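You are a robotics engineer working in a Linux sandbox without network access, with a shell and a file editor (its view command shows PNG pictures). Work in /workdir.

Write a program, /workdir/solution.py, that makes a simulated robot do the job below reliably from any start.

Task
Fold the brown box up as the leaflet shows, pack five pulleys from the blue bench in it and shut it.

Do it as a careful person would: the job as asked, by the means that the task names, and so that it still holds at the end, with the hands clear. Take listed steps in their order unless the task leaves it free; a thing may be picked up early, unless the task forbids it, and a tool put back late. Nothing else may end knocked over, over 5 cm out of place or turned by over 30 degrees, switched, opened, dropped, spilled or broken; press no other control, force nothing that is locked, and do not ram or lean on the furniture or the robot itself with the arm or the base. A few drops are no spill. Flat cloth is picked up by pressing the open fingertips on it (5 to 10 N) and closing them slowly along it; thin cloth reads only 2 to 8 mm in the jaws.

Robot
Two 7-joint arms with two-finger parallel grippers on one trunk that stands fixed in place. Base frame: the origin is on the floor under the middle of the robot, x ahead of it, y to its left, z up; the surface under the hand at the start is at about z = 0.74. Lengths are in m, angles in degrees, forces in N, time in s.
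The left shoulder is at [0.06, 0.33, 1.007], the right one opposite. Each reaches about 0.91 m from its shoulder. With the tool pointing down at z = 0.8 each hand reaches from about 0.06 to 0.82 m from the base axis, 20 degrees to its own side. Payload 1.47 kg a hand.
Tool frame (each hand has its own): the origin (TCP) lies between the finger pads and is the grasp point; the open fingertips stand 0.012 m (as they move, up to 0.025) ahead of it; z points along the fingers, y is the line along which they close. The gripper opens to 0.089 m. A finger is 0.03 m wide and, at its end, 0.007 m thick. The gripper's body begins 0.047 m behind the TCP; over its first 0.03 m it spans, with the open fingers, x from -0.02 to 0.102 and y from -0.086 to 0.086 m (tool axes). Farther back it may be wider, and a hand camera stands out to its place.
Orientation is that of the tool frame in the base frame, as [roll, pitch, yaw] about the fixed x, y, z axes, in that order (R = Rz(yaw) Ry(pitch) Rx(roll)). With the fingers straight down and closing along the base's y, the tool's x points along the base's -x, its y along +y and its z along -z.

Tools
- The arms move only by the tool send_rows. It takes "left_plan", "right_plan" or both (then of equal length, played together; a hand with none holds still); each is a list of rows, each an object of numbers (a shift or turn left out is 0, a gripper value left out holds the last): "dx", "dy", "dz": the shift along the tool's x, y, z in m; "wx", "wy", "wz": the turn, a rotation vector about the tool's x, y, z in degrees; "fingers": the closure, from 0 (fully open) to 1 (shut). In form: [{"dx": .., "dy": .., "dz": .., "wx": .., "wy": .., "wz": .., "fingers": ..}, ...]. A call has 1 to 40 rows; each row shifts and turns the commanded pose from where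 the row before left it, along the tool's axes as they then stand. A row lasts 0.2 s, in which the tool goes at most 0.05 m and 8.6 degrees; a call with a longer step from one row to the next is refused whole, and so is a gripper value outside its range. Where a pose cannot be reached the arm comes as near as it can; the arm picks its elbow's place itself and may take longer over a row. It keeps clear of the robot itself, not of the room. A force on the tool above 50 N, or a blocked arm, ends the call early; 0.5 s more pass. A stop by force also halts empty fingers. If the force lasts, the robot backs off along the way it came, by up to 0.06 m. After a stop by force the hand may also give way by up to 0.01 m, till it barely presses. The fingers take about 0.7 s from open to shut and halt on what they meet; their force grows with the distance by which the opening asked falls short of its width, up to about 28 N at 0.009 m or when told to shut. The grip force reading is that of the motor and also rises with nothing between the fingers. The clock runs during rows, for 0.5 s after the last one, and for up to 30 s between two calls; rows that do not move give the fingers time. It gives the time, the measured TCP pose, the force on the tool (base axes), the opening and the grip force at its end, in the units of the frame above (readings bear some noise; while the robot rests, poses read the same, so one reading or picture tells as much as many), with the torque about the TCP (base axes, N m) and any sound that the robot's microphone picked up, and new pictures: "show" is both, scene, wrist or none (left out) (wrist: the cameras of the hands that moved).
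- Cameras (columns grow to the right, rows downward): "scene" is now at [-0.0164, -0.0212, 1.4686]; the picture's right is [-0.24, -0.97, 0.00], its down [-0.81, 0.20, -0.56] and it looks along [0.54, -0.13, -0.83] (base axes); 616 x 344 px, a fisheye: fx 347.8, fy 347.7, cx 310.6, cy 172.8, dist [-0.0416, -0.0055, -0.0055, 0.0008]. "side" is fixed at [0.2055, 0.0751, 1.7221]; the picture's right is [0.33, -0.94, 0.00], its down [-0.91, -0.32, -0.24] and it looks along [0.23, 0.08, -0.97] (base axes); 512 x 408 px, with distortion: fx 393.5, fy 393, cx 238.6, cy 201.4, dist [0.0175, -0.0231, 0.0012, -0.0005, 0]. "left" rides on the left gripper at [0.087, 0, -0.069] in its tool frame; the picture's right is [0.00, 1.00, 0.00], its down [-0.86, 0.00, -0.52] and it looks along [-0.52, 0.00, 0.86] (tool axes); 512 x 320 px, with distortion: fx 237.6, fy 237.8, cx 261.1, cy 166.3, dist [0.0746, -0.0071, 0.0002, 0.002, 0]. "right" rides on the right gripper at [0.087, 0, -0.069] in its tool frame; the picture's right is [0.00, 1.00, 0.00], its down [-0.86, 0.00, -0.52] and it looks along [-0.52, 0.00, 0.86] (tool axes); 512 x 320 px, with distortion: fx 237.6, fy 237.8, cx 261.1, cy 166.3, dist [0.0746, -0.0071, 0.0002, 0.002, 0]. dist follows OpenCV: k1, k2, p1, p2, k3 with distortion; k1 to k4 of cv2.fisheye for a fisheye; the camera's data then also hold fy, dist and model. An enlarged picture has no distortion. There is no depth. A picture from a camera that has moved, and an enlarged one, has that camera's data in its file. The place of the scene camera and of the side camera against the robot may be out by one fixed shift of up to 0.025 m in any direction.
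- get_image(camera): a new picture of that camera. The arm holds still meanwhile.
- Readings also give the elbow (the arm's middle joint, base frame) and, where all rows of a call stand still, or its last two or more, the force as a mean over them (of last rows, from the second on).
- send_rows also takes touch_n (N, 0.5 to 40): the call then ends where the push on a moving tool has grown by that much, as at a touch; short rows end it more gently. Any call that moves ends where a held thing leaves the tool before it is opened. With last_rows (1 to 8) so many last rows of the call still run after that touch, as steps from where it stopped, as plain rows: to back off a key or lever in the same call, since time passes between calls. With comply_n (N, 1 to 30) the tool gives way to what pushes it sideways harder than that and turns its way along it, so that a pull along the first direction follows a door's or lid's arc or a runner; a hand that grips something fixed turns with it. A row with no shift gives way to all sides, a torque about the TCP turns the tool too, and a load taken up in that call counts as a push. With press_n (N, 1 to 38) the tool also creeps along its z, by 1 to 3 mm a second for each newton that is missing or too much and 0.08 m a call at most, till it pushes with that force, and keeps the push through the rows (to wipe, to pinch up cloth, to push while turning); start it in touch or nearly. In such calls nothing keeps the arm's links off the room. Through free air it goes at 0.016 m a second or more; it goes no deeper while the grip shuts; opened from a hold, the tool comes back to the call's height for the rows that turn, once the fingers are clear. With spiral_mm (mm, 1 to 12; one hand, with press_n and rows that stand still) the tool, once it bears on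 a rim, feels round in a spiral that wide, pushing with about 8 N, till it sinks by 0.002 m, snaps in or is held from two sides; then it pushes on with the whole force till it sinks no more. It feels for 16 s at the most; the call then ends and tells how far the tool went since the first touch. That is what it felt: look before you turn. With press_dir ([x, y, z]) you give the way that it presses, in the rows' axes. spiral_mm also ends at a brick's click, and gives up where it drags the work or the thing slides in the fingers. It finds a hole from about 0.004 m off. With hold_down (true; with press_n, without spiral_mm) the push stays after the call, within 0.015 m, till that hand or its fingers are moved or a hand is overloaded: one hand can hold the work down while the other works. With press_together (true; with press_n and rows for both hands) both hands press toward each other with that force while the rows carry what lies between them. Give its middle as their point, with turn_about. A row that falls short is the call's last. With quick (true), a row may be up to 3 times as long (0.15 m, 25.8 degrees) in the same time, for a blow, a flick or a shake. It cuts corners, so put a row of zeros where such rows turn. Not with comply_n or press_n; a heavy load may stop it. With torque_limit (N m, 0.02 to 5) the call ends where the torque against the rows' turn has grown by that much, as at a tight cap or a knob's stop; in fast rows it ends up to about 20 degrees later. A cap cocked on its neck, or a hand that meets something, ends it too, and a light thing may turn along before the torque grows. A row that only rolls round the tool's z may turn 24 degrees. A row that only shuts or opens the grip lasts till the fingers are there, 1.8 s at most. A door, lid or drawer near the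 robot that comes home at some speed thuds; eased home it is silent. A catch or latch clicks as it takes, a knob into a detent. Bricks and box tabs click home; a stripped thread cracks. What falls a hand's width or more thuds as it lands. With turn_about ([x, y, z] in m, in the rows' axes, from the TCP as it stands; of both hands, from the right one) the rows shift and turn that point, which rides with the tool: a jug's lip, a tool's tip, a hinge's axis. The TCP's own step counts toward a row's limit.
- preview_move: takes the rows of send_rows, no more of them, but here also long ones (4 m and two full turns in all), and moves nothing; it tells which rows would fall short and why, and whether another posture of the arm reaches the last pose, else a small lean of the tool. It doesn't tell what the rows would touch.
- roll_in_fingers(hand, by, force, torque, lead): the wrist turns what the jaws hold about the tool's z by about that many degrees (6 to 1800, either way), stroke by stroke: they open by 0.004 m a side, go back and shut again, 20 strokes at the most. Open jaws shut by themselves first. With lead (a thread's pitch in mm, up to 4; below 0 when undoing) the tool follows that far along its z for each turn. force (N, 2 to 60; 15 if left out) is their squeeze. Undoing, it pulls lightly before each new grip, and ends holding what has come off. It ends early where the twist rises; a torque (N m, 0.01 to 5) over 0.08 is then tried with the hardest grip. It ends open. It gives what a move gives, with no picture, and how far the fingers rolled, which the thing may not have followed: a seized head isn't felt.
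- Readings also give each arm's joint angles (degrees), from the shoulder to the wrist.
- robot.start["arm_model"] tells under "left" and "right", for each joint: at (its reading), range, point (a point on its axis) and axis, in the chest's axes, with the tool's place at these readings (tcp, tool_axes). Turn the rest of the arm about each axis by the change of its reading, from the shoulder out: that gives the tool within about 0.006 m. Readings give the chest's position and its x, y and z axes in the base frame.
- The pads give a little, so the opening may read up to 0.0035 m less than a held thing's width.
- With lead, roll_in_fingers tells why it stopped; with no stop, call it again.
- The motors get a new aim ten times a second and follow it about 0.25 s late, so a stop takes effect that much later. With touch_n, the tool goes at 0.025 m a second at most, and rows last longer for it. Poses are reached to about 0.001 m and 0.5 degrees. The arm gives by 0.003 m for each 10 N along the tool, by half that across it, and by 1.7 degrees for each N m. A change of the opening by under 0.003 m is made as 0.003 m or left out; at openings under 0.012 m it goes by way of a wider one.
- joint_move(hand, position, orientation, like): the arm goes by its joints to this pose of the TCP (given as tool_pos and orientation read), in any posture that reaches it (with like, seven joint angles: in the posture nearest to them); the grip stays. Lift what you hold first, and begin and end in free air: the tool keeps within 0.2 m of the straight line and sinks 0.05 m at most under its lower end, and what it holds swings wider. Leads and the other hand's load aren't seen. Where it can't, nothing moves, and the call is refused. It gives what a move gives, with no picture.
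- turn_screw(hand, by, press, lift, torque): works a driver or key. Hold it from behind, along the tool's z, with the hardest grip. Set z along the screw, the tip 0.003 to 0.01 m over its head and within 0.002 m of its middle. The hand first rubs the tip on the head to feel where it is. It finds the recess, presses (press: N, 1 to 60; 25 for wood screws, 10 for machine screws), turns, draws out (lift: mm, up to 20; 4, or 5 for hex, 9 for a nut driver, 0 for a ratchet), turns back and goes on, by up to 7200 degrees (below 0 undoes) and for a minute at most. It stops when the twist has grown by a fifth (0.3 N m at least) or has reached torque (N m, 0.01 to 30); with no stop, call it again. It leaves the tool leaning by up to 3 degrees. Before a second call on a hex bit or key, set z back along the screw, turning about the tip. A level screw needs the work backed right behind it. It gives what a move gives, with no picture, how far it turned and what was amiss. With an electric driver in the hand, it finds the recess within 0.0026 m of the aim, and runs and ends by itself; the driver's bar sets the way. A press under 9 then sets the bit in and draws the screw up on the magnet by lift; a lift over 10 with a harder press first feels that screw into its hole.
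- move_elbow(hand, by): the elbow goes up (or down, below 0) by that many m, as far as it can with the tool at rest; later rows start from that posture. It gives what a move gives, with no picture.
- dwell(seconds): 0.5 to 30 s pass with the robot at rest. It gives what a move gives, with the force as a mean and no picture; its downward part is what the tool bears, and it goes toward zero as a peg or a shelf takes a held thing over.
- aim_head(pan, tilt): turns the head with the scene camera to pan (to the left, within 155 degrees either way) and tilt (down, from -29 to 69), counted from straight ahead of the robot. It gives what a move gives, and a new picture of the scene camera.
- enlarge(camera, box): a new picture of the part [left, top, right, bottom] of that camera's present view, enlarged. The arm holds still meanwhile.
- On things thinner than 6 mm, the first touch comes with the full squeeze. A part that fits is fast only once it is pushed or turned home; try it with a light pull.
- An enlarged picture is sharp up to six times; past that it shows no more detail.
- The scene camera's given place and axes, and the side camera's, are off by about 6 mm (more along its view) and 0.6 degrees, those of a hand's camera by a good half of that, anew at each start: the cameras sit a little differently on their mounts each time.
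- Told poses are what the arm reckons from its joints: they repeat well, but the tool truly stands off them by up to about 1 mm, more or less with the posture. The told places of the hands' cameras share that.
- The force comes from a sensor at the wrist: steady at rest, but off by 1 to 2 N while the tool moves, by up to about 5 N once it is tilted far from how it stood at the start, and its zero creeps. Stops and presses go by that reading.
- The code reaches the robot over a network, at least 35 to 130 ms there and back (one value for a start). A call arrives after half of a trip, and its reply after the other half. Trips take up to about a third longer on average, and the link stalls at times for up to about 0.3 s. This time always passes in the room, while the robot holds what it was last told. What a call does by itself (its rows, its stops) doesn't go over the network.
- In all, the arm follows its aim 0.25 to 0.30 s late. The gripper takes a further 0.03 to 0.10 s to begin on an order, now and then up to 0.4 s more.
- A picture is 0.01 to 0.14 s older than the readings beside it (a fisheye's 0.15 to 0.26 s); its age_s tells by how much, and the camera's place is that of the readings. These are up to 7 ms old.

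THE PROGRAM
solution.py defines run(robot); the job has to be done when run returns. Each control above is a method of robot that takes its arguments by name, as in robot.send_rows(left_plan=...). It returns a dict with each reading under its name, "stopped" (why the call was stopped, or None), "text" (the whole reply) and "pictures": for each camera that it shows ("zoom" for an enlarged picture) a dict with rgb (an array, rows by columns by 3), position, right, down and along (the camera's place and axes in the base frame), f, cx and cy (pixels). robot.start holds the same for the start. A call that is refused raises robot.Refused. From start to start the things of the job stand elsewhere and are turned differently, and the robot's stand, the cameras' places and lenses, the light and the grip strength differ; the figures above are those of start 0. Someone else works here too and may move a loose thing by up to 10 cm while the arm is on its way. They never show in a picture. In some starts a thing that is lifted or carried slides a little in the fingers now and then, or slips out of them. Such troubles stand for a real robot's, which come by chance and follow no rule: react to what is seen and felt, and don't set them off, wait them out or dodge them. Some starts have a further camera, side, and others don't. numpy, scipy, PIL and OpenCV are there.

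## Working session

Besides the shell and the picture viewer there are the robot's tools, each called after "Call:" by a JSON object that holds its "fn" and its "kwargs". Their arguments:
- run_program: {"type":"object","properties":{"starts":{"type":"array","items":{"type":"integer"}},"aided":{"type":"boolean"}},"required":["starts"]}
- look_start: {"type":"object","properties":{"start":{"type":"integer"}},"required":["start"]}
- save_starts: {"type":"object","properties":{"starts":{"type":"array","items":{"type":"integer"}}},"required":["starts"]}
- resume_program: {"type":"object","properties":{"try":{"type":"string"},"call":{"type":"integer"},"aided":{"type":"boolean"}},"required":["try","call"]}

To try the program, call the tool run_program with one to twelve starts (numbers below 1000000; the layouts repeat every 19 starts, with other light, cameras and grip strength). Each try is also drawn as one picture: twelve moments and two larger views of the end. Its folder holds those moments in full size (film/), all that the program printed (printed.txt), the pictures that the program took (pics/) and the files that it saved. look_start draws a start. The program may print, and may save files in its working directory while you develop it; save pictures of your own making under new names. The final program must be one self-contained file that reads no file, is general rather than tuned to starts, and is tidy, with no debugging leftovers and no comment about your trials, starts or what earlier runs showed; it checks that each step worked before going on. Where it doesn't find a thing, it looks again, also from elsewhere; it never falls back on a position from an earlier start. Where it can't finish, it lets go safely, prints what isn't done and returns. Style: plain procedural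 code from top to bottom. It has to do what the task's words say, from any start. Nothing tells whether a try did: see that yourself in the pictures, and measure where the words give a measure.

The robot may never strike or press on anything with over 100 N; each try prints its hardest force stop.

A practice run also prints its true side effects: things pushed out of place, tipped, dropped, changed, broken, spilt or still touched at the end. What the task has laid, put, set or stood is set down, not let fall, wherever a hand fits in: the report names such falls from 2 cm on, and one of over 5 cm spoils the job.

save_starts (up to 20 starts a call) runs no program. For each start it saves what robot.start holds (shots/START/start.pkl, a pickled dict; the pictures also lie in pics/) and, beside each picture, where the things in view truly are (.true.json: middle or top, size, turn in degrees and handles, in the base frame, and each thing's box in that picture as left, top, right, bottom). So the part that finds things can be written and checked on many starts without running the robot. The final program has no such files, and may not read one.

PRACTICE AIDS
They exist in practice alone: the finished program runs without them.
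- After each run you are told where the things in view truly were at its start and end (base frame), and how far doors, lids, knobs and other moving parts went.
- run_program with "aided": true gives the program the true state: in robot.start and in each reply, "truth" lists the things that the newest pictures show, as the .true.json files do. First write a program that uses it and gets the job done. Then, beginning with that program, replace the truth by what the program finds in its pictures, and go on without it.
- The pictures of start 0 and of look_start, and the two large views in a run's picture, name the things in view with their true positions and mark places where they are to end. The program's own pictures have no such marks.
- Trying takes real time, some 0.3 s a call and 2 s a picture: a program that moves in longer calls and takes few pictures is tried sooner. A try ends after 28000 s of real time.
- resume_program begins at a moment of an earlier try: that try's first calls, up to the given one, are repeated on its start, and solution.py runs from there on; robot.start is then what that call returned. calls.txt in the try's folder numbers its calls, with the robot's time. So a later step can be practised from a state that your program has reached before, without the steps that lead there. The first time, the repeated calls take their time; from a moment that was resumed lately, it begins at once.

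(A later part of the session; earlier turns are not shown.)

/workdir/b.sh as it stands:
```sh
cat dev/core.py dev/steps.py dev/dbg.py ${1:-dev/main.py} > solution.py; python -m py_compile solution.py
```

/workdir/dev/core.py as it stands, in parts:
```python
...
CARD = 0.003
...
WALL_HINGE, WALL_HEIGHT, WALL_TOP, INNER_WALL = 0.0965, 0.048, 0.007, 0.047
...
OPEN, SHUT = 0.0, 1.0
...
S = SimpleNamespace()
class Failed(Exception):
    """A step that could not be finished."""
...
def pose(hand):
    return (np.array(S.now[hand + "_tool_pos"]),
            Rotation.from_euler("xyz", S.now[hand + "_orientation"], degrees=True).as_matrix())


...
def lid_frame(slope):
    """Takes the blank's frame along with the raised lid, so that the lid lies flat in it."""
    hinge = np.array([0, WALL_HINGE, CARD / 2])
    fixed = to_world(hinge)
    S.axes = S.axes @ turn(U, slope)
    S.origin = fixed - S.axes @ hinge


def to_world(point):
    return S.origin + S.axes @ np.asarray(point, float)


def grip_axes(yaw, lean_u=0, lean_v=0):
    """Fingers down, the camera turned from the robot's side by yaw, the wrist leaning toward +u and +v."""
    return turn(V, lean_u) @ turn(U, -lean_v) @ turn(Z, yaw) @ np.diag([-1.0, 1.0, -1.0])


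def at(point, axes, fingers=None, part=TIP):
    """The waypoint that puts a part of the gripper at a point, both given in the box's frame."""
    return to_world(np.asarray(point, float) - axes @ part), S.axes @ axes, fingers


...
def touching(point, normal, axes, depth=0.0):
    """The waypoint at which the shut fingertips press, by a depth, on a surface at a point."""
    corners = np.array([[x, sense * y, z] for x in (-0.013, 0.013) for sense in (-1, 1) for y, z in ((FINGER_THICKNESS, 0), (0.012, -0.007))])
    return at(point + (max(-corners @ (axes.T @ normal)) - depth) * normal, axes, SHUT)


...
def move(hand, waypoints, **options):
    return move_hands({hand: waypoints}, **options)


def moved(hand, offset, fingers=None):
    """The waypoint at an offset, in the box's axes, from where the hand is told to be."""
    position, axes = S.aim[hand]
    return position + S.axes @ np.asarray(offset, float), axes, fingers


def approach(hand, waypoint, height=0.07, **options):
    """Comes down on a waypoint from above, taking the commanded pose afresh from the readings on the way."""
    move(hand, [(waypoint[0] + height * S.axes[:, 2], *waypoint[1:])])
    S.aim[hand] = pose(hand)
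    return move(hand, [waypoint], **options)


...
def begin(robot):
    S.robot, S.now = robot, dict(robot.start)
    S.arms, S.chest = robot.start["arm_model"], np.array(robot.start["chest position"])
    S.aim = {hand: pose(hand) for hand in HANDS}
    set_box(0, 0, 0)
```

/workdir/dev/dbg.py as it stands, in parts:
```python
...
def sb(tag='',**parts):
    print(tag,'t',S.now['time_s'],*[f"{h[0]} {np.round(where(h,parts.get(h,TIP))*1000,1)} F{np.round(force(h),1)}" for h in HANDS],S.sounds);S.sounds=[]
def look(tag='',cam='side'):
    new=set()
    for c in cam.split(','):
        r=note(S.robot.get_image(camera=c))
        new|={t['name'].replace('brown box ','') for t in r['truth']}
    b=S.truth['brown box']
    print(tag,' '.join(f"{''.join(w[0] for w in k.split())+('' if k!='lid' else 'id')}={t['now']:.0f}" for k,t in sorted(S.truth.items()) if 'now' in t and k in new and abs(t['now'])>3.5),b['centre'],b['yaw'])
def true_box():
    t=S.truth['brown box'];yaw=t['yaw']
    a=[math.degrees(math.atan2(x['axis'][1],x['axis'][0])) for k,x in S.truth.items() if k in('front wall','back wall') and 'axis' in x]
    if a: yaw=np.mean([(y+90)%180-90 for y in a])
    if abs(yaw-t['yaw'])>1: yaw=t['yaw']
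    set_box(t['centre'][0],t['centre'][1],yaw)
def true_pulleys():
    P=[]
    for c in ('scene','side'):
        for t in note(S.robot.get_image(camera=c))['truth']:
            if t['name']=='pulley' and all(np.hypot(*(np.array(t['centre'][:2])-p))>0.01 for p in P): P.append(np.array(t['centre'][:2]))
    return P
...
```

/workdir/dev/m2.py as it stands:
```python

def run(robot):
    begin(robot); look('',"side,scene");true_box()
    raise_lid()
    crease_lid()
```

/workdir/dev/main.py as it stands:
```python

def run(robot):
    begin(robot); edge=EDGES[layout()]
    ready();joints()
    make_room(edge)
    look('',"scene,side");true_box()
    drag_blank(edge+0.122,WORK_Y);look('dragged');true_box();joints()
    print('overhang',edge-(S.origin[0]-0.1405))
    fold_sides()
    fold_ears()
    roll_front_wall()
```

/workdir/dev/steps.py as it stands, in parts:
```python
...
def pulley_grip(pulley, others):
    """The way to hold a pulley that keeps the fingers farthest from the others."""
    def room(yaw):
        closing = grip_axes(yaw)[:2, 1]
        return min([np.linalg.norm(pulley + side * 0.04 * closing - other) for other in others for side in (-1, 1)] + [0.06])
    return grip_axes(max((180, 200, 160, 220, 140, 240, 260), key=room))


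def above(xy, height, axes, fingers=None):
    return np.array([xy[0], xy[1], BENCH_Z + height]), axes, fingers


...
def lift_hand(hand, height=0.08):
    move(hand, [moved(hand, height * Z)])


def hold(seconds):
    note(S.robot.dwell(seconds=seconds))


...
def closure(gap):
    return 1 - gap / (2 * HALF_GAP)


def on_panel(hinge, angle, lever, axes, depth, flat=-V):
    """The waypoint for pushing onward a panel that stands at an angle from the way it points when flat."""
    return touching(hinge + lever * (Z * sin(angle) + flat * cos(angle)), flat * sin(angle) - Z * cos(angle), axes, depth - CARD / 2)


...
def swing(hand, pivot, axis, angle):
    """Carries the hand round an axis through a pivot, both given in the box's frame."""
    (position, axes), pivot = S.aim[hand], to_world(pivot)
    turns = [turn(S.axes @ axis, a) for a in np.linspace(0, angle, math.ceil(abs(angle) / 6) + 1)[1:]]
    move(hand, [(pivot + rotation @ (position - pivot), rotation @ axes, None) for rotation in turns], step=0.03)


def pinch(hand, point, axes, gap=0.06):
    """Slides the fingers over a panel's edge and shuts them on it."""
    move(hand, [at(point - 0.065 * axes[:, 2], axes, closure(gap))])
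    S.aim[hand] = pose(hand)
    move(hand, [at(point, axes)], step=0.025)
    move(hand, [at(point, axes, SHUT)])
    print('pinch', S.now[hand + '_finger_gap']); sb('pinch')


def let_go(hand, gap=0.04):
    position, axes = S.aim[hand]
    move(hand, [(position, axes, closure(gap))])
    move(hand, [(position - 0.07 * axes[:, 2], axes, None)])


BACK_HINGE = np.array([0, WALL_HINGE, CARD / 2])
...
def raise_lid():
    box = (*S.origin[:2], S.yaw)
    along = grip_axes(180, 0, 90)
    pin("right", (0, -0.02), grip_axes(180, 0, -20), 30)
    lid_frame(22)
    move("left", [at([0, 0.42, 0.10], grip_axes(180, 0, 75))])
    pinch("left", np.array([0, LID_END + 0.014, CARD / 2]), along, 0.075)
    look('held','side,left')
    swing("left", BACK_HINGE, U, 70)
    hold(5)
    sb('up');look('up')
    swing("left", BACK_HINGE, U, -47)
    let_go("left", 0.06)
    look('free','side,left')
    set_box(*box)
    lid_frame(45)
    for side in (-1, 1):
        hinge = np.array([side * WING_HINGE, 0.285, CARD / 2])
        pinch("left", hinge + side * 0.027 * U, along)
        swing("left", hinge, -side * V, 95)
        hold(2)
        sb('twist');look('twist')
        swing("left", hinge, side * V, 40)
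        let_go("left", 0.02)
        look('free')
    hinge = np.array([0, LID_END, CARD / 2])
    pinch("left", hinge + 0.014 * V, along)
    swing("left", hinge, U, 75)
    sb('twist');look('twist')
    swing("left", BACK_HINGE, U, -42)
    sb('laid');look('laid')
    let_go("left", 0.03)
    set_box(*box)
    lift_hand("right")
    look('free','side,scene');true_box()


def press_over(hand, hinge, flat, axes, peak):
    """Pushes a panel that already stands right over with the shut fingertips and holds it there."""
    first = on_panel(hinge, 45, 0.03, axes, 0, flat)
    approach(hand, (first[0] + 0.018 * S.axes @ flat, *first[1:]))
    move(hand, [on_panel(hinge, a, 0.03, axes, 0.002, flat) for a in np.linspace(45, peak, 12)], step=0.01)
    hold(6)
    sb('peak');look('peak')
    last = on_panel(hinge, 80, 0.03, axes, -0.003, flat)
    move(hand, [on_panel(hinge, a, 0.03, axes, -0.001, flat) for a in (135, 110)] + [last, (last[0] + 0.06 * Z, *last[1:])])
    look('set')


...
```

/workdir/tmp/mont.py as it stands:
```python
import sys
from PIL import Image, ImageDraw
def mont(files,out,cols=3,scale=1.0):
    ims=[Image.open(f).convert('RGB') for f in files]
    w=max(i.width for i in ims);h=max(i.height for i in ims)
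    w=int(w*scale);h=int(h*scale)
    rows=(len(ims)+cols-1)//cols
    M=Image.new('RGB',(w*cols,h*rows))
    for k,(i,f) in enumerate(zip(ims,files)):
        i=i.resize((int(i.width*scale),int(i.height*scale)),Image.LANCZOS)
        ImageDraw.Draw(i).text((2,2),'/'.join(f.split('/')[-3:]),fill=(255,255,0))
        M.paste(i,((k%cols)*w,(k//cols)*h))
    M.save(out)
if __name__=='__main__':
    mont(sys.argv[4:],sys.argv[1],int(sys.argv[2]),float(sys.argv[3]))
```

Call:
{"fn": "resume_program", "kwargs": {"try": "041_start0", "call": 256, "aided": true}}

```text
start 0: the program ran to its end; ended at 463 s after 84 calls; force stops 0; side effects: none; picture: runs/042_start0/film.png
truly, at the start (base frame, m): brown box middle [0.485, 0.201, 0.741], turned 1.0 degrees; pulley middle [0.38, -0.144, 0.749], turned -88.0 degrees; brown box inside top [0.485, 0.203, 0.743], turned 1.0 degrees; pulley middle [0.361, -0.007, 0.749], turned -87.0 degrees; pulley middle [0.502, -0.148, 0.749], turned -13.0 degrees; pulley middle [0.45, -0.025, 0.749], turned -40.0 degrees; pulley middle [0.542, -0.063, 0.749], turned 5.0 degrees; brown box left side middle [0.369, 0.2, 0.741], turned to 0.0 degrees (shut 90.0, open 0.0); brown box inner wall middle [0.487, 0.026, 0.741], turned to 0.0 degrees (shut 90.0, open 0.0); brown box left front ear middle [0.371, 0.077, 0.741], turned to -0.0 degrees (shut 90.0, open 0.0); brown box front wall middle [0.486, 0.081, 0.741], turned to -0.0 degrees (shut 90.0, open 0.0); brown box left back ear middle [0.368, 0.32, 0.741], turned to 0.0 degrees (shut 90.0, open 0.0); brown box back wall middle [0.483, 0.322, 0.741], turned to -0.0 degrees (shut 90.0, open 0.0); brown box wall top middle [0.487, 0.053, 0.741], turned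 to -0.0 degrees (shut 90.0, open 0.0); brown box right side middle [0.601, 0.203, 0.741], turned to 0.0 degrees (shut 90.0, open 0.0); brown box right front ear middle [0.602, 0.08, 0.741], turned to -0.0 degrees (shut 90.0, open 0.0)
truly, at the end (base frame, m): brown box middle [0.406, 0.11, 0.741], turned 2.0 degrees; pulley middle [0.322, -0.21, 0.749], turned -87.0 degrees; brown box inside top [0.406, 0.112, 0.743], turned 2.0 degrees; pulley middle [0.591, -0.139, 0.749], turned -41.0 degrees; pulley middle [0.549, -0.219, 0.749], turned 85.0 degrees; pulley middle [0.38, -0.144, 0.749], turned -88.0 degrees; pulley middle [0.502, -0.148, 0.749], turned -13.0 degrees; brown box lid middle [0.399, 0.345, 0.758], turned to 6.5 degrees (shut 90.0, open 0.0); brown box back wall middle [0.402, 0.231, 0.743], turned to 2.7 degrees (shut 90.0, open 0.0); brown box left back ear middle [0.339, 0.204, 0.765], turned to 85.5 degrees (shut 90.0, open 0.0); brown box right back ear middle [0.468, 0.207, 0.766], turned to 86.4 degrees (shut 90.0, open 0.0); brown box left lid wing middle [0.293, 0.345, 0.759], turned to 0.7 degrees (shut 90.0, open 0.0); brown box right lid wing middle [0.504, 0.352, 0.759], turned to 1.3 degrees (shut 90.0, open 0.0); brown box lid flap middle [0.395, 0.455, 0.776], turned to 0.4 degrees (shut 90.0, open 0.0); brown box left side middle [0.315, 0.107, 0.766], turned to 90.2 degrees (shut 90.0, open 0.0); brown box right side middle [0.497, 0.113, 0.766], turned to 89.8 degrees (shut 90.0, open 0.0)
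truly, parts that move: brown box left side turns from 90 (shut) to 0 (open) degrees: 0 at the start, 0 to 90.3 on the way, 90.2 at the end; brown box inner wall turns from 90 (shut) to 0 (open) degrees: 0 at the start, 0 to 84.4 on the way, 84.4 at the end; brown box left front ear turns from 90 (shut) to 0 (open) degrees: -0 at the start, -0 to -0 on the way, -0 at the end; brown box front wall turns from 90 (shut) to 0 (open) degrees: -0 at the start, -0 to 89.5 on the way, 89.5 at the end; brown box left back ear turns from 90 (shut) to 0 (open) degrees: 0 at the start, 0 to 89.5 on the way, 85.5 at the end; brown box back wall turns from 90 (shut) to 0 (open) degrees: -0 at the start, -0 to 87.7 on the way, 2.7 at the end; brown box wall top turns from 90 (shut) to 0 (open) degrees: -0 at the start, -0 to 94.8 on the way, 94.8 at the end; brown box right side turns from 90 (shut) to 0 (open) degrees: 0 at the start, 0 to 89.8 on the way, 89.8 at the end
iw=84 lbe=85 ls=90 wt=95 [0.401, 0.114, 0.741] 2.0
pinch 0.0027
pinch t 345.7 l [ -0.9 341.6   2.6] F[-2.6 -0.  -0.8] r [ 1.9 -3.  43.3] F[ 1.2 13.5 26.7] []
held bw=23 iw=84 lbe=85 ls=90 rbe=86 rfe=90 rs=90 wt=95 [0.403, 0.116, 0.741] 2.0
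up t 354.6 l [ -0.7 180.5 232.3] F[ -1.6  -3.4 -11.8] r [ 2.2 -3.  44.3] F[ 0.3 12.2 28.5] []
up bw=88 iw=84 lbe=90 ls=90 lid=5 rfe=90 rs=90 wt=95 [0.404, 0.116, 0.743] 2.0
free bw=36 iw=84 lbe=86 ls=90 rbe=87 rfe=90 rs=90 wt=95 [0.404, 0.116, 0.741] 2.0
pinch 0.0
pinch t 364.2 l [-112.   299.8   -1.5] F[-7.6 28.2 -2.6] r [ 3.4 18.2 81.9] F[ 1.1 18.6 25.5] []
twist t 370.6 l [-84.8 285.4  29.2] F[-0.3 -0.2 -0.4] r [ 3.5 18.  82. ] F[ 1.  18.9 25.8] []
twist iw=84 lbe=86 ls=90 rbe=86 rfe=90 rs=90 wt=95 [0.406, 0.111, 0.741] 2.0
free bw=20 iw=84 lbe=86 ls=90 rbe=86 rfe=90 rs=90 wt=95 [0.406, 0.111, 0.741] 2.0
pinch 0.0
pinch t 380.5 l [113.6 285.4  -0.1] F[ 0.  -0.3 -0.3] r [ 3.5 18.1 81.9] F[ 0.8 19.2 23.9] []
twist t 387.0 l [ 85.  285.9  27.8] F[-0.  -0.6 -0.4] r [ 3.5 18.2 81.9] F[ 0.9 19.2 23.9] []
twist fw=90 iw=84 lbe=86 ls=90 rfe=90 rs=90 wt=95 [0.406, 0.111, 0.741] 2.0
free fw=90 iw=84 lbe=86 ls=90 rbe=86 rfe=90 rs=90 wt=95 [0.406, 0.111, 0.741] 2.0
pinch 0.0
pinch t 396.2 l [  0.2 341.5   1.3] F[-0.6 -0.6 -0.4] r [ 3.4 18.3 81.8] F[ 1.2 19.3 23. ] []
twist t 399.5 l [ -0.3 331.3  15.1] F[-0.2  0.9  0.1] r [ 3.4 18.3 81.8] F[ 0.9 19.4 23.3] []
twist iw=84 lbe=86 ls=90 lid=11 rbe=86 rfe=90 rs=90 wt=95 [0.406, 0.111, 0.741] 2.0
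laid t 402.4 l [   0.8  279.8 -145.2] F[-0.5 -0.1 -0. ] r [ 3.4 18.4 81.8] F[ 1.7 18.3 22. ] []
laid iw=84 lbe=86 ls=90 lid=6 rbe=86 rfe=90 rs=90 wt=95 [0.406, 0.111, 0.741] 2.0
free fw=90 iw=84 lbe=86 ls=90 lid=7 rbe=86 rfe=90 rs=90 wt=95 [0.405, 0.111, 0.741] 2.0
pinned lbe=86 ls=90 rbe=86 rs=90 [0.406, 0.113, 0.75] 1.0
peak t 428.1 l [ 62.6 273.7  17.4] F[-0.5  0.3  0.1] r [ -1.  196.2  10.2] F[ 2.2  3.8 34.8] []
peak lbe=86 ls=90 rbe=86 rs=90 [0.406, 0.113, 0.75] 1.0
set lbe=86 ls=90 rbe=86 rs=90 [0.406, 0.113, 0.75] 1.0
peak t 443.0 l [-60.7 275.3  17.5] F[-0.4 -0.3 -0.1] r [ -1.  196.2  10.2] F[ 1.3  4.  34.7] []
peak lbe=86 ls=90 rbe=86 rs=90 [0.406, 0.113, 0.75] 1.0
set lbe=86 ls=90 rbe=86 rs=90 [0.406, 0.113, 0.75] 1.0
peak t 457.4 l [ -0.2 299.9  11.9] F[-0.4 -0.2 -0.2] r [ -1.  196.1  10.2] F[ 1.2  3.9 34.7] []
peak lbe=86 ls=90 rbe=86 rs=90 [0.406, 0.113, 0.75] 1.0
set lbe=86 ls=90 rbe=86 rs=90 [0.406, 0.113, 0.75] 1.0
free lbe=86 ls=90 lid=6 rbe=86 rs=90 [0.406, 0.11, 0.741] 2.0
```

```bash
cd /workdir && python - <<'E'
s=open('/workdir/dev/steps.py').read()
s=s.replace('swing("left", BACK_HINGE, U, -47)','swing("left", BACK_HINGE, U, -62)').replace('lid_frame(45)','lid_frame(30)').replace('swing("left", BACK_HINGE, U, -42)','swing("left", BACK_HINGE, U, -28)')
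s=s.replace('''    move(hand, [at(point, axes)], step=0.025)
''','''    if move(hand, [at(point, axes)], touch_n=6): raise Failed('touch')
''')
s=s.replace('def pinch(hand, point, axes, gap=0.06)','def pinch(hand, point, axes, gap=0.08)').replace(', along, 0.075)',', along)')
s=s.replace('''    print('pinch', S.now[hand + '_finger_gap']); sb('pinch')
''','''    print('pinch', S.now[hand + '_finger_gap']); sb('pinch')
    if S.now[hand + '_finger_gap']<0.001: raise Failed('nothing')
''')
s=s.replace('''        swing("left", hinge, side * V, 40)
        let_go("left", 0.02)
        look('free')''','''        swing("left", hinge, side * V, 40)
        let_go("left", 0.02)
        look('free','side,left')''')
s=s.replace("sb('twist');look('twist')","sb('twist');look('twist','side,left')").replace("sb('peak');look('peak')\n    last = on_panel","sb('peak');look('peak','side,left')\n    last = on_panel").replace("look('set')","look('set','side,left')")
open('/workdir/dev/steps.py','w').write(s)
E
sh b.sh dev/m2.py
```

```text
(no output)
```

Call:
{"fn": "resume_program", "kwargs": {"try": "041_start0", "call": 256, "aided": true}}

```text
start 0: the program ran to its end; ended at 471 s after 95 calls; force stops 0; side effects: none; picture: runs/043_start0/film.png
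truly, at the start (base frame, m): brown box middle [0.485, 0.201, 0.741], turned 1.0 degrees; pulley middle [0.38, -0.144, 0.749], turned -88.0 degrees; brown box inside top [0.485, 0.203, 0.743], turned 1.0 degrees; pulley middle [0.361, -0.007, 0.749], turned -87.0 degrees; pulley middle [0.502, -0.148, 0.749], turned -13.0 degrees; pulley middle [0.45, -0.025, 0.749], turned -40.0 degrees; pulley middle [0.542, -0.063, 0.749], turned 5.0 degrees; brown box left side middle [0.369, 0.2, 0.741], turned to 0.0 degrees (shut 90.0, open 0.0); brown box inner wall middle [0.487, 0.026, 0.741], turned to 0.0 degrees (shut 90.0, open 0.0); brown box left front ear middle [0.371, 0.077, 0.741], turned to -0.0 degrees (shut 90.0, open 0.0); brown box front wall middle [0.486, 0.081, 0.741], turned to -0.0 degrees (shut 90.0, open 0.0); brown box left back ear middle [0.368, 0.32, 0.741], turned to 0.0 degrees (shut 90.0, open 0.0); brown box back wall middle [0.483, 0.322, 0.741], turned to -0.0 degrees (shut 90.0, open 0.0); brown box wall top middle [0.487, 0.053, 0.741], turned to -0.0 degrees (shut 90.0, open 0.0); brown box right side middle [0.601, 0.203, 0.741], turned to 0.0 degrees (shut 90.0, open 0.0); brown box right front ear middle [0.602, 0.08, 0.741], turned to -0.0 degrees (shut 90.0, open 0.0)
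truly, at the end (base frame, m): brown box middle [0.397, 0.104, 0.741], turned 1.0 degrees; pulley middle [0.322, -0.21, 0.749], turned -87.0 degrees; brown box inside top [0.397, 0.106, 0.743], turned 1.0 degrees; pulley middle [0.591, -0.139, 0.749], turned -41.0 degrees; pulley middle [0.549, -0.219, 0.749], turned 85.0 degrees; pulley middle [0.38, -0.144, 0.749], turned -88.0 degrees; pulley middle [0.502, -0.148, 0.749], turned -13.0 degrees; brown box lid middle [0.391, 0.339, 0.762], turned to -1.1 degrees (shut 90.0, open 0.0); brown box back wall middle [0.394, 0.225, 0.745], turned to 9.0 degrees (shut 90.0, open 0.0); brown box left lid wing middle [0.306, 0.338, 0.781], turned to 94.3 degrees (shut 90.0, open 0.0); brown box right lid wing middle [0.477, 0.342, 0.781], turned to 93.4 degrees (shut 90.0, open 0.0); brown box left back ear middle [0.33, 0.198, 0.765], turned to 85.4 degrees (shut 90.0, open 0.0); brown box right back ear middle [0.46, 0.201, 0.766], turned to 86.3 degrees (shut 90.0, open 0.0); brown box lid flap middle [0.389, 0.425, 0.793], turned to 94.5 degrees (shut 90.0, open 0.0); brown box left side middle [0.306, 0.102, 0.766], turned to 90.2 degrees (shut 90.0, open 0.0); brown box right side middle [0.489, 0.107, 0.766], turned to 89.8 degrees (shut 90.0, open 0.0)
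truly, parts that move: brown box left side turns from 90 (shut) to 0 (open) degrees: 0 at the start, 0 to 90.3 on the way, 90.2 at the end; brown box inner wall turns from 90 (shut) to 0 (open) degrees: 0 at the start, 0 to 84.4 on the way, 84.4 at the end; brown box left front ear turns from 90 (shut) to 0 (open) degrees: -0 at the start, -0 to 89.6 on the way, 89.6 at the end; brown box front wall turns from 90 (shut) to 0 (open) degrees: -0 at the start, -0 to 89.5 on the way, 89.5 at the end; brown box left back ear turns from 90 (shut) to 0 (open) degrees: 0 at the start, 0 to 85.6 on the way, 85.4 at the end; brown box back wall turns from 90 (shut) to 0 (open) degrees: -0 at the start, -0 to 86.6 on the way, 9 at the end; brown box wall top turns from 90 (shut) to 0 (open) degrees: -0 at the start, -0 to 94.8 on the way, 94.8 at the end; brown box right side turns from 90 (shut) to 0 (open) degrees: 0 at the start, 0 to 89.8 on the way, 89.8 at the end
.116, 0.741] 2.0
up t 356.7 l [ -0.1 180.2 230.7] F[-2.8 -0.8 -4.7] r [ 1.6 -3.2 43.3] F[ 0.7 12.6 27.7] []
up bw=87 fw=89 iw=84 lfe=90 ls=90 rfe=90 rs=90 wt=95 [0.403, 0.116, 0.741] 2.0
free fw=90 iw=84 lbe=86 lfe=90 ls=90 rfe=90 rs=90 wt=95 [0.403, 0.116, 0.741] 2.0
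pinch 0.0027
pinch t 368.1 l [-113.8  284.6    1.6] F[ 0.8 -0.6 -0.1] r [ 1.7  3.6 56.8] F[ 0.5 16.2 26. ] []
twist t 374.5 l [-84.  284.6  28.6] F[ 1.8 -0.7  0.7] r [ 1.3  3.7 56.7] F[ 0.3 16.4 26.1] []
twist fw=90 iw=84 lfe=90 llw=95 ls=90 lf=-7 rfe=90 rs=90 wt=95 [0.403, 0.116, 0.741] 2.0
free fw=90 iw=84 lbe=86 lfe=90 ls=90 rbe=86 rs=90 wt=95 [0.403, 0.116, 0.741] 2.0
pinch 0.0027
pinch t 386.1 l [114.2 285.4   2.1] F[-0.1 -0.3 -0.5] r [ 1.3  3.7 56.7] F[-0.6 16.4 26.3] []
twist t 392.6 l [ 85.1 285.4  28.8] F[ 1.9 -1.  -1. ] r [ 1.3  3.7 56.7] F[-0.6 16.4 26.4] []
twist fw=90 iw=84 lfe=90 ls=90 rfe=90 rlw=95 rs=90 wt=95 [0.403, 0.116, 0.741] 2.0
free fw=90 iw=84 lbe=86 lfe=90 ls=90 rbe=86 rfe=90 rs=90 wt=95 [0.403, 0.116, 0.741] 2.0
pinch 0.0032
pinch t 404.1 l [ -0.  340.7   1.8] F[ 0.1 -0.7 -0.6] r [ 1.3  3.6 56.8] F[-0.8 16.3 26.5] []
twist t 407.4 l [  0.7 332.4  15.3] F[-2.3  5.6  1.2] r [ 1.4  3.6 56.8] F[-0.6 16.4 25.6] []
twist fw=90 iw=84 lbe=86 lfe=90 ls=90 lf=74 rs=90 wt=95 [0.403, 0.116, 0.741] 2.0
laid t 409.5 l [  2.4 310.5 -96.8] F[ 1.3  1.4 -0. ] r [ 1.6  3.3 57. ] F[ 0.3 15.7 25.1] []
laid fw=90 iw=84 lbe=86 lfe=90 ls=90 lf=75 rs=90 wt=95 [0.403, 0.116, 0.741] 2.0
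free fw=90 iw=84 lbe=86 lfe=90 ls=90 lf=39 rbe=86 rs=90 wt=95 [0.4, 0.111, 0.741] 1.0
pinned bw=8 lbe=86 llw=52 ls=90 lf=39 rbe=86 rlw=52 rs=90 [0.401, 0.113, 0.755] 1.0
peak t 435.2 l [ 61.4 274.5  18.9] F[0.4 0.2 3. ] r [ -1.4 195.8  10.1] F[ 1.7  5.  35. ] []
peak bw=8 lbe=86 llw=52 ls=90 lf=39 rbe=86 rlw=158 rs=90 [0.401, 0.113, 0.755] 1.0
set bw=8 lbe=86 llw=52 ls=90 lf=39 rbe=86 rlw=93 rs=90 [0.401, 0.113, 0.755] 1.0
peak t 451.6 l [-61.3 274.8  18.1] F[-1.6 -0.6  2.5] r [ -1.5 195.7  10.1] F[ 1.6  4.7 35. ] []
peak bw=8 lbe=86 llw=160 ls=90 lf=39 rbe=86 rlw=93 rs=90 [0.401, 0.113, 0.755] 1.0
set bw=8 lbe=86 llw=94 ls=90 lf=39 rbe=86 rlw=93 rs=90 [0.401, 0.113, 0.755] 1.0
peak t 466.2 l [ -0.  299.2  12.9] F[0.2 2.6 2.3] r [ -1.5 195.6  10.1] F[ 1.7  4.5 35. ] []
peak bw=8 lbe=85 llw=94 ls=90 lf=160 rbe=86 rlw=93 rs=90 [0.401, 0.113, 0.755] 1.0
set bw=8 lbe=85 llw=94 ls=90 lf=95 rbe=86 rlw=93 rs=90 [0.401, 0.113, 0.755] 1.0
free bw=9 lbe=85 llw=94 ls=90 lf=94 rbe=86 rlw=93 rs=90 [0.397, 0.104, 0.741] 1.0
```

```bash
cd /workdir
cat >> dev/steps.py <<'E'


PLACES = [(0, 0), (0.05, 0.042), (-0.05, 0.042), (0.05, -0.042), (-0.05, -0.042)]


def pack():
    move("right", [(np.array([0.40, -0.15, 0.92]), grip_axes(180), OPEN)])
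    move("left", [at([0, 0.40, 0.15], grip_axes(180, 0, 40))])
    pulleys = true_pulleys()
    true_box()
    print(pulleys)
    for place in PLACES:
        pulley = pulleys.pop(int(np.argmax([p[1] for p in pulleys])))
        axes = pulley_grip(pulley, pulleys)
        move("right", [above(pulley, 0.10, axes, 0.2), above(pulley, 0.025, axes)])
        move("right", [above(pulley, 0.025, axes, SHUT)])
        print("gap", S.now["right_finger_gap"], S.now["right_grip_force"])
        spot, end = to_world([*place, 0]), S.axes @ grip_axes(180)
        move("right", [above(pulley, 0.09, axes), above(spot, 0.09, end), above(spot, 0.036, end)])
        print(move("right", [above(spot, 0.024, end)], touch_n=3), pose("right")[0])
        move("right", [moved("right", [0, 0, 0], closure(0.06))])
        lift_hand("right", 0.08)
    look('packed', 'side,scene');true_box()


def shut_lid():
    outside, behind = grip_axes(180, 0, -35), grip_axes(180, 0, 45)
    front = np.array([0, -WALL_HINGE - CARD / 2, 0.02])
    move("right", [moved("right", [0, 0, 0], SHUT)])
    approach("right", touching(front, -V, outside, -0.012))
    move("right", [touching(front, -V, outside, 0)], step=0.006)
    approach("left", at(BACK_HINGE + [0, 0.255, 0.009], behind, SHUT))
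    move("left", [at(BACK_HINGE + [0, 0.222, 0.009], behind)] + [on_panel(BACK_HINGE, a, 0.217, behind, 0, V) for a in np.linspace(8, 90, 14)], step=0.02)
    sb('up');look('up','side,scene')
    hinge, over = BACK_HINGE + WALL_HEIGHT * Z, grip_axes(180, 0, 30)
    move("left", [on_panel(hinge, a, 0.165, over, 0, V) for a in np.linspace(96, 150, 10)], step=0.015)
    sb(150);look(150,'side,scene')
    for a in (160, 165, 170, 175, 178, 180, 181):
        move("left", [on_panel(hinge, a, 0.165, over, 0, V)], step=0.006)
        sb(a);look(a,'side,scene' if a in (165,180) else 'side')
    hold(6)
    move("left", [moved("left", [0, 0, 0.02])], step=0.004)
    sb('off');look('off','side,scene')
    lift_hand("left", 0.1)
    hold(3)
    look('end','side,scene')
E
cat > dev/m2.py <<'E'

def run(robot):
    begin(robot); look('',"side,scene");true_box()
    pack()
    shut_lid()
E
sh b.sh dev/m2.py; tail -1 runs/043_start0/calls.txt
```

```text
351 471.3 s get_image
```

Call:
{"fn": "resume_program", "kwargs": {"try": "043_start0", "call": 349, "aided": true}}

```text
start 0: the program ran to its end; ended at 570 s after 74 calls; force stops 0; side effects: none; picture: runs/044_start0/film.png
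truly, at the start (base frame, m): brown box middle [0.485, 0.201, 0.741], turned 1.0 degrees; pulley middle [0.38, -0.144, 0.749], turned -88.0 degrees; brown box inside top [0.485, 0.203, 0.743], turned 1.0 degrees; pulley middle [0.361, -0.007, 0.749], turned -87.0 degrees; pulley middle [0.502, -0.148, 0.749], turned -13.0 degrees; pulley middle [0.45, -0.025, 0.749], turned -40.0 degrees; pulley middle [0.542, -0.063, 0.749], turned 5.0 degrees; brown box left side middle [0.369, 0.2, 0.741], turned to 0.0 degrees (shut 90.0, open 0.0); brown box inner wall middle [0.487, 0.026, 0.741], turned to 0.0 degrees (shut 90.0, open 0.0); brown box left front ear middle [0.371, 0.077, 0.741], turned to -0.0 degrees (shut 90.0, open 0.0); brown box front wall middle [0.486, 0.081, 0.741], turned to -0.0 degrees (shut 90.0, open 0.0); brown box left back ear middle [0.368, 0.32, 0.741], turned to 0.0 degrees (shut 90.0, open 0.0); brown box back wall middle [0.483, 0.322, 0.741], turned to -0.0 degrees (shut 90.0, open 0.0); brown box wall top middle [0.487, 0.053, 0.741], turned to -0.0 degrees (shut 90.0, open 0.0); brown box right side middle [0.601, 0.203, 0.741], turned to 0.0 degrees (shut 90.0, open 0.0); brown box right front ear middle [0.602, 0.08, 0.741], turned to -0.0 degrees (shut 90.0, open 0.0)
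truly, at the end (base frame, m): brown box middle [0.399, 0.105, 0.742], turned 1.0 degrees; pulley middle [0.451, 0.063, 0.752], turned -86.0 degrees; brown box inside top [0.399, 0.106, 0.743], turned 1.0 degrees; pulley middle [0.399, 0.105, 0.752], turned -60.0 degrees; pulley middle [0.35, 0.062, 0.752], turned 86.0 degrees; pulley middle [0.448, 0.147, 0.752], turned -87.0 degrees; pulley middle [0.348, 0.145, 0.752], turned 8.0 degrees; brown box front wall middle [0.401, 0.008, 0.766], turned to 89.4 degrees (shut 90.0, open 0.0); brown box wall top middle [0.401, 0.011, 0.789], turned to 94.9 degrees (shut 90.0, open 0.0); brown box inner wall middle [0.401, 0.015, 0.765], turned to 84.2 degrees (shut 90.0, open 0.0); brown box right front ear middle [0.463, 0.012, 0.766], turned to 89.6 degrees (shut 90.0, open 0.0); brown box lid flap middle [0.398, 0.164, 0.948], turned to 94.5 degrees (shut 90.0, open 0.0); brown box left side middle [0.307, 0.103, 0.766], turned to 90.2 degrees (shut 90.0, open 0.0); brown box right side middle [0.49, 0.106, 0.766], turned to 89.8 degrees (shut 90.0, open 0.0); brown box lid middle [0.397, 0.207, 0.867], turned to 54.6 degrees (shut 90.0, open 0.0); brown box left lid wing middle [0.312, 0.186, 0.865], turned to 94.2 degrees (shut 90.0, open 0.0)
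truly, parts that move: brown box left side turns from 90 (shut) to 0 (open) degrees: 0 at the start, 0 to 90.3 on the way, 90.2 at the end; brown box inner wall turns from 90 (shut) to 0 (open) degrees: 0 at the start, 0 to 84.4 on the way, 84.2 at the end; brown box left front ear turns from 90 (shut) to 0 (open) degrees: -0 at the start, -0 to 89.6 on the way, 89.6 at the end; brown box front wall turns from 90 (shut) to 0 (open) degrees: -0 at the start, -0 to 89.5 on the way, 89.4 at the end; brown box left back ear turns from 90 (shut) to 0 (open) degrees: 0 at the start, 0 to 85.6 on the way, 85.4 at the end; brown box back wall turns from 90 (shut) to 0 (open) degrees: -0 at the start, -0 to 86.6 on the way, 9.1 at the end; brown box wall top turns from 90 (shut) to 0 (open) degrees: -0 at the start, -0 to 95.1 on the way, 94.9 at the end; brown box right side turns from 90 (shut) to 0 (open) degrees: 0 at the start, 0 to 89.8 on the way, 89.8 at the end
0.104, 0.741] 1.0
[array([ 0.322, -0.21 ]), array([ 0.591, -0.139]), array([ 0.549, -0.219]), array([ 0.38 , -0.144]), array([ 0.502, -0.148])]
gap 0.0495 27.7
True [0.398  0.1046 0.7687]
gap 0.05 28.1
True [0.4456 0.147  0.7678]
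gap 0.0493 27.4
True [0.3472 0.1447 0.7686]
gap 0.05 27.6
True [0.448  0.0626 0.768 ]
gap 0.0495 28.2
True [0.347  0.0611 0.7684]
packed fw=89 iw=84 lbe=85 lfe=90 ls=90 lf=94 rfe=90 rs=90 wt=95 [0.397, 0.104, 0.741] 1.0
up t 542.4 l [  0.5 102.7 218.5] F[ 0.   0.5 -0.6] r [  -0.2 -104.1   19.9] F[-0.1 -0.1  0.5] []
up fw=89 iw=84 lfe=90 llw=94 lid=9 lf=94 rfe=90 rlw=93 wt=95 [0.397, 0.105, 0.741] 1.0
150 t 547.3 l [  0.4 -45.4 133.7] F[0.2 0.6 0.2] r [  -0.2 -104.1   19.9] F[ 0.1 -0.3  0.5] []
150 fw=89 iw=84 lfe=90 llw=94 ls=90 lid=59 lf=94 rfe=90 rlw=93 wt=95 [0.397, 0.105, 0.741] 1.0
160 t 549.2 l [  0.1 -57.9 108.6] F[-0.6  0.3  0.5] r [  -0.2 -104.1   19.9] F[-0.1 -0.1  0.5] []
160 fw=89 iw=84 lfe=90 llw=94 lid=69 lf=94 rfe=90 rlw=93 rs=90 wt=95 [0.397, 0.105, 0.741] 1.0
165 t 550.6 l [  0.1 -62.5  95.6] F[-0.2  0.2  0.3] r [  -0.2 -104.1   19.9] F[-0.1 -0.3  0.4] []
165 fw=89 iw=84 lfe=90 llw=94 ls=90 lid=74 lf=94 rfe=90 rlw=93 rs=90 wt=95 [0.397, 0.105, 0.741] 1.0
170 t 552.0 l [  0.5 -64.3  85.9] F[-4.1  3.7 10.4] r [  -0.2 -104.3   19.9] F[-0.  -0.9  0.7] []
170 fw=90 iw=84 lfe=90 llw=94 ls=90 lid=77 lf=95 rfe=90 rlw=93 rs=90 wt=95 [0.398, 0.104, 0.741] 1.0
175 t 553.4 l [  1.7 -65.3  85. ] F[-14.7  11.8  43.1] r [   0.2 -105.    20.3] F[ 1.2 -3.   0.4] []
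175 fw=89 iw=84 lfe=90 llw=94 ls=90 lid=84 lf=95 rfe=90 rlw=93 rs=90 wt=95 [0.399, 0.104, 0.741] 1.0
178 t 554.6 l [  0.1 -68.1  60.2] F[-0.7 -0.3  0.1] r [  -0.3 -103.9   20. ] F[-0.  -0.4  0.5] []
178 fw=89 iw=84 lfe=90 llw=94 ls=90 lid=87 lf=94 rfe=90 rlw=93 rs=90 wt=95 [0.399, 0.105, 0.742] 1.0
180 t 555.6 l [  0.3 -68.   54.2] F[-0.5  0.2  0.1] r [  -0.2 -103.9   20. ] F[-0.  -0.3  0.6] []
180 fw=89 iw=84 lfe=90 llw=94 ls=90 lid=89 lf=94 rfe=90 rlw=93 rs=90 wt=95 [0.399, 0.105, 0.742] 1.0
181 t 556.6 l [  0.2 -68.7  51.8] F[-0.1 -0.3  0. ] r [  -0.2 -104.    20. ] F[-0.  -0.3  0.5] []
181 fw=89 iw=84 lfe=90 llw=94 ls=90 lid=90 lf=94 rfe=90 rlw=93 rs=90 wt=95 [0.399, 0.105, 0.742] 1.0
off t 565.0 l [ -0.1 -68.4  71.9] F[-0.6 -0.1  0. ] r [  -0.2 -104.    20. ] F[-0.1 -0.4  0.5] []
off fw=89 iw=84 lfe=90 llw=94 ls=90 lid=86 lf=94 rfe=90 rlw=93 rs=90 wt=95 [0.399, 0.105, 0.742] 1.0
end fw=89 iw=84 lfe=90 ls=90 lid=55 lf=94 rfe=90 rs=90 wt=95 [0.399, 0.105, 0.742] 1.0
```

```bash
cd /workdir && tail -32 runs/044_start0/calls.txt | tr '\n' ';'; ls runs/044_start0/pics/*.png | tail -22 | xargs -n1 basename | tr '\n' ' '; P=runs/044_start0/pics; python tmp/mont.py tmp/m.png 3 1 $(ls $P/*_scene.png | tail -6)
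```

```text
392 534.8 s send_rows;393 536.0 s send_rows;394 542.4 s send_rows;395 542.5 s get_image;396 542.6 s get_image;397 547.3 s send_rows;398 547.4 s get_image;399 547.5 s get_image;400 549.2 s send_rows;401 549.3 s get_image;402 550.6 s send_rows;403 550.7 s get_image;404 550.8 s get_image;405 552.0 s send_rows;406 552.2 s get_image;407 553.4 s send_rows;408 553.5 s get_image;409 554.6 s send_rows;410 554.7 s get_image;411 555.6 s send_rows;412 555.7 s get_image;413 555.8 s get_image;414 556.6 s send_rows;415 556.8 s get_image;416 563.4 s dwell;417 565.0 s send_rows;418 565.1 s get_image;419 565.2 s get_image;420 566.5 s send_rows;421 570.1 s dwell;422 570.2 s get_image;423 570.4 s get_image;407_scene.png 410_scene.png 411_side.png 443_side.png 444_scene.png 452_side.png 453_scene.png 455_side.png 456_scene.png 458_side.png 460_side.png 461_scene.png 463_side.png 465_side.png 467_side.png 469_side.png 470_scene.png 472_side.png 475_side.png 476_scene.png 479_side.png 480_scene.png 
```

View /workdir/tmp/m.png

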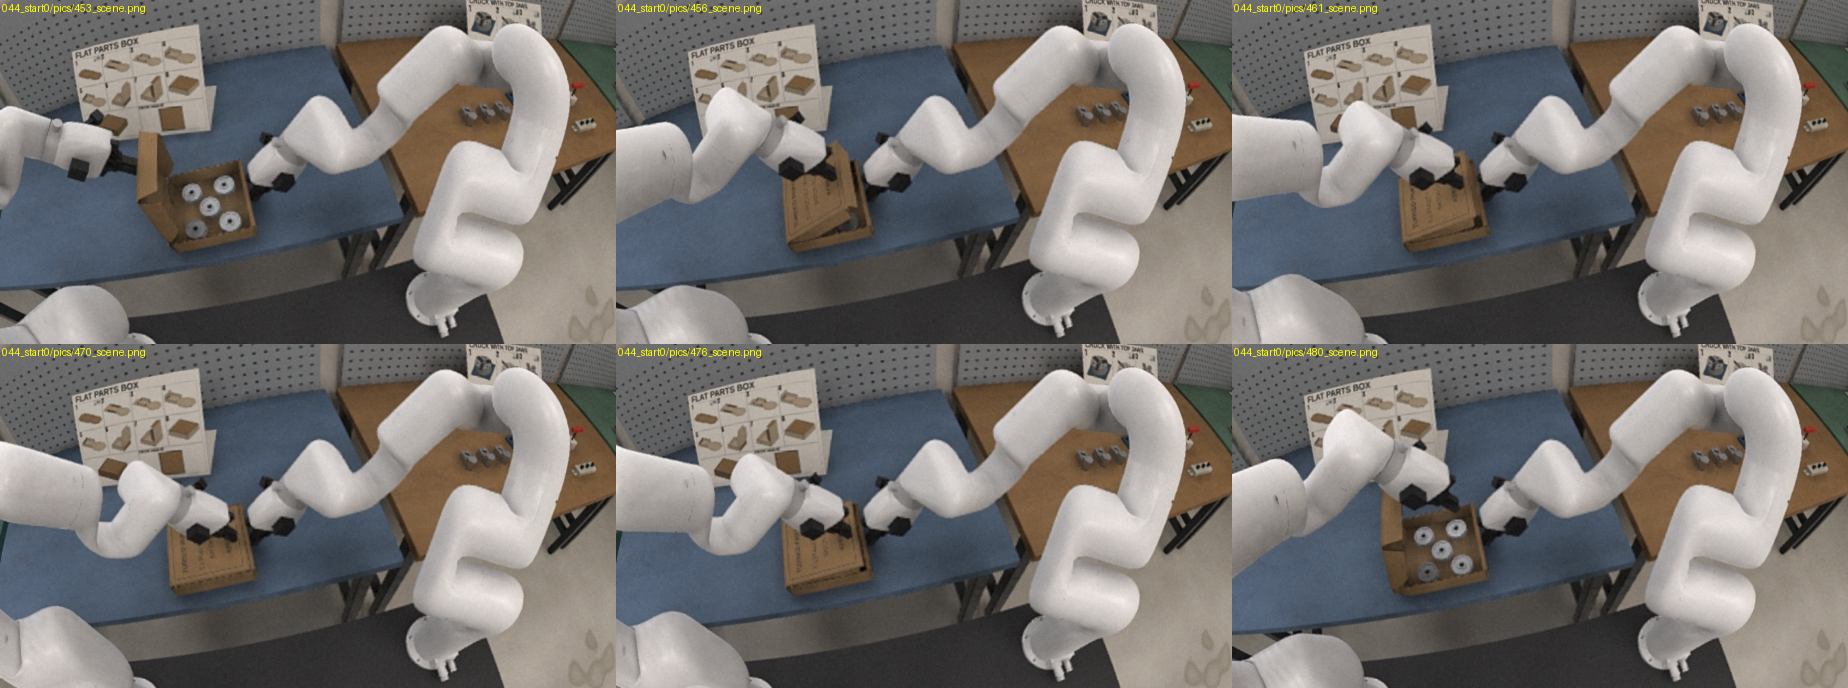

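```bash
cd /workdir && cat > dev/m3.py <<'E'

def run(robot):
    begin(robot); look('',"side,scene");true_box()
    for k in range(5):
        move("left", [moved("left", [0, 0, -0.003])], step=0.003)
        sb(k);look(k,'side')
    print(S.now['text'][-600:])
    for k,t in S.truth.items(): print(k,{a:b for a,b in t.items() if a!='name'})
    hold(6)
    move("left", [moved("left", [0, 0, 0.035])], step=0.004)
    sb('off');look('off','side,scene')
    lift_hand("left", 0.1)
    hold(3)
    look('end','side,scene')
E
sh b.sh dev/m3.py
```

```text
(no output)
```

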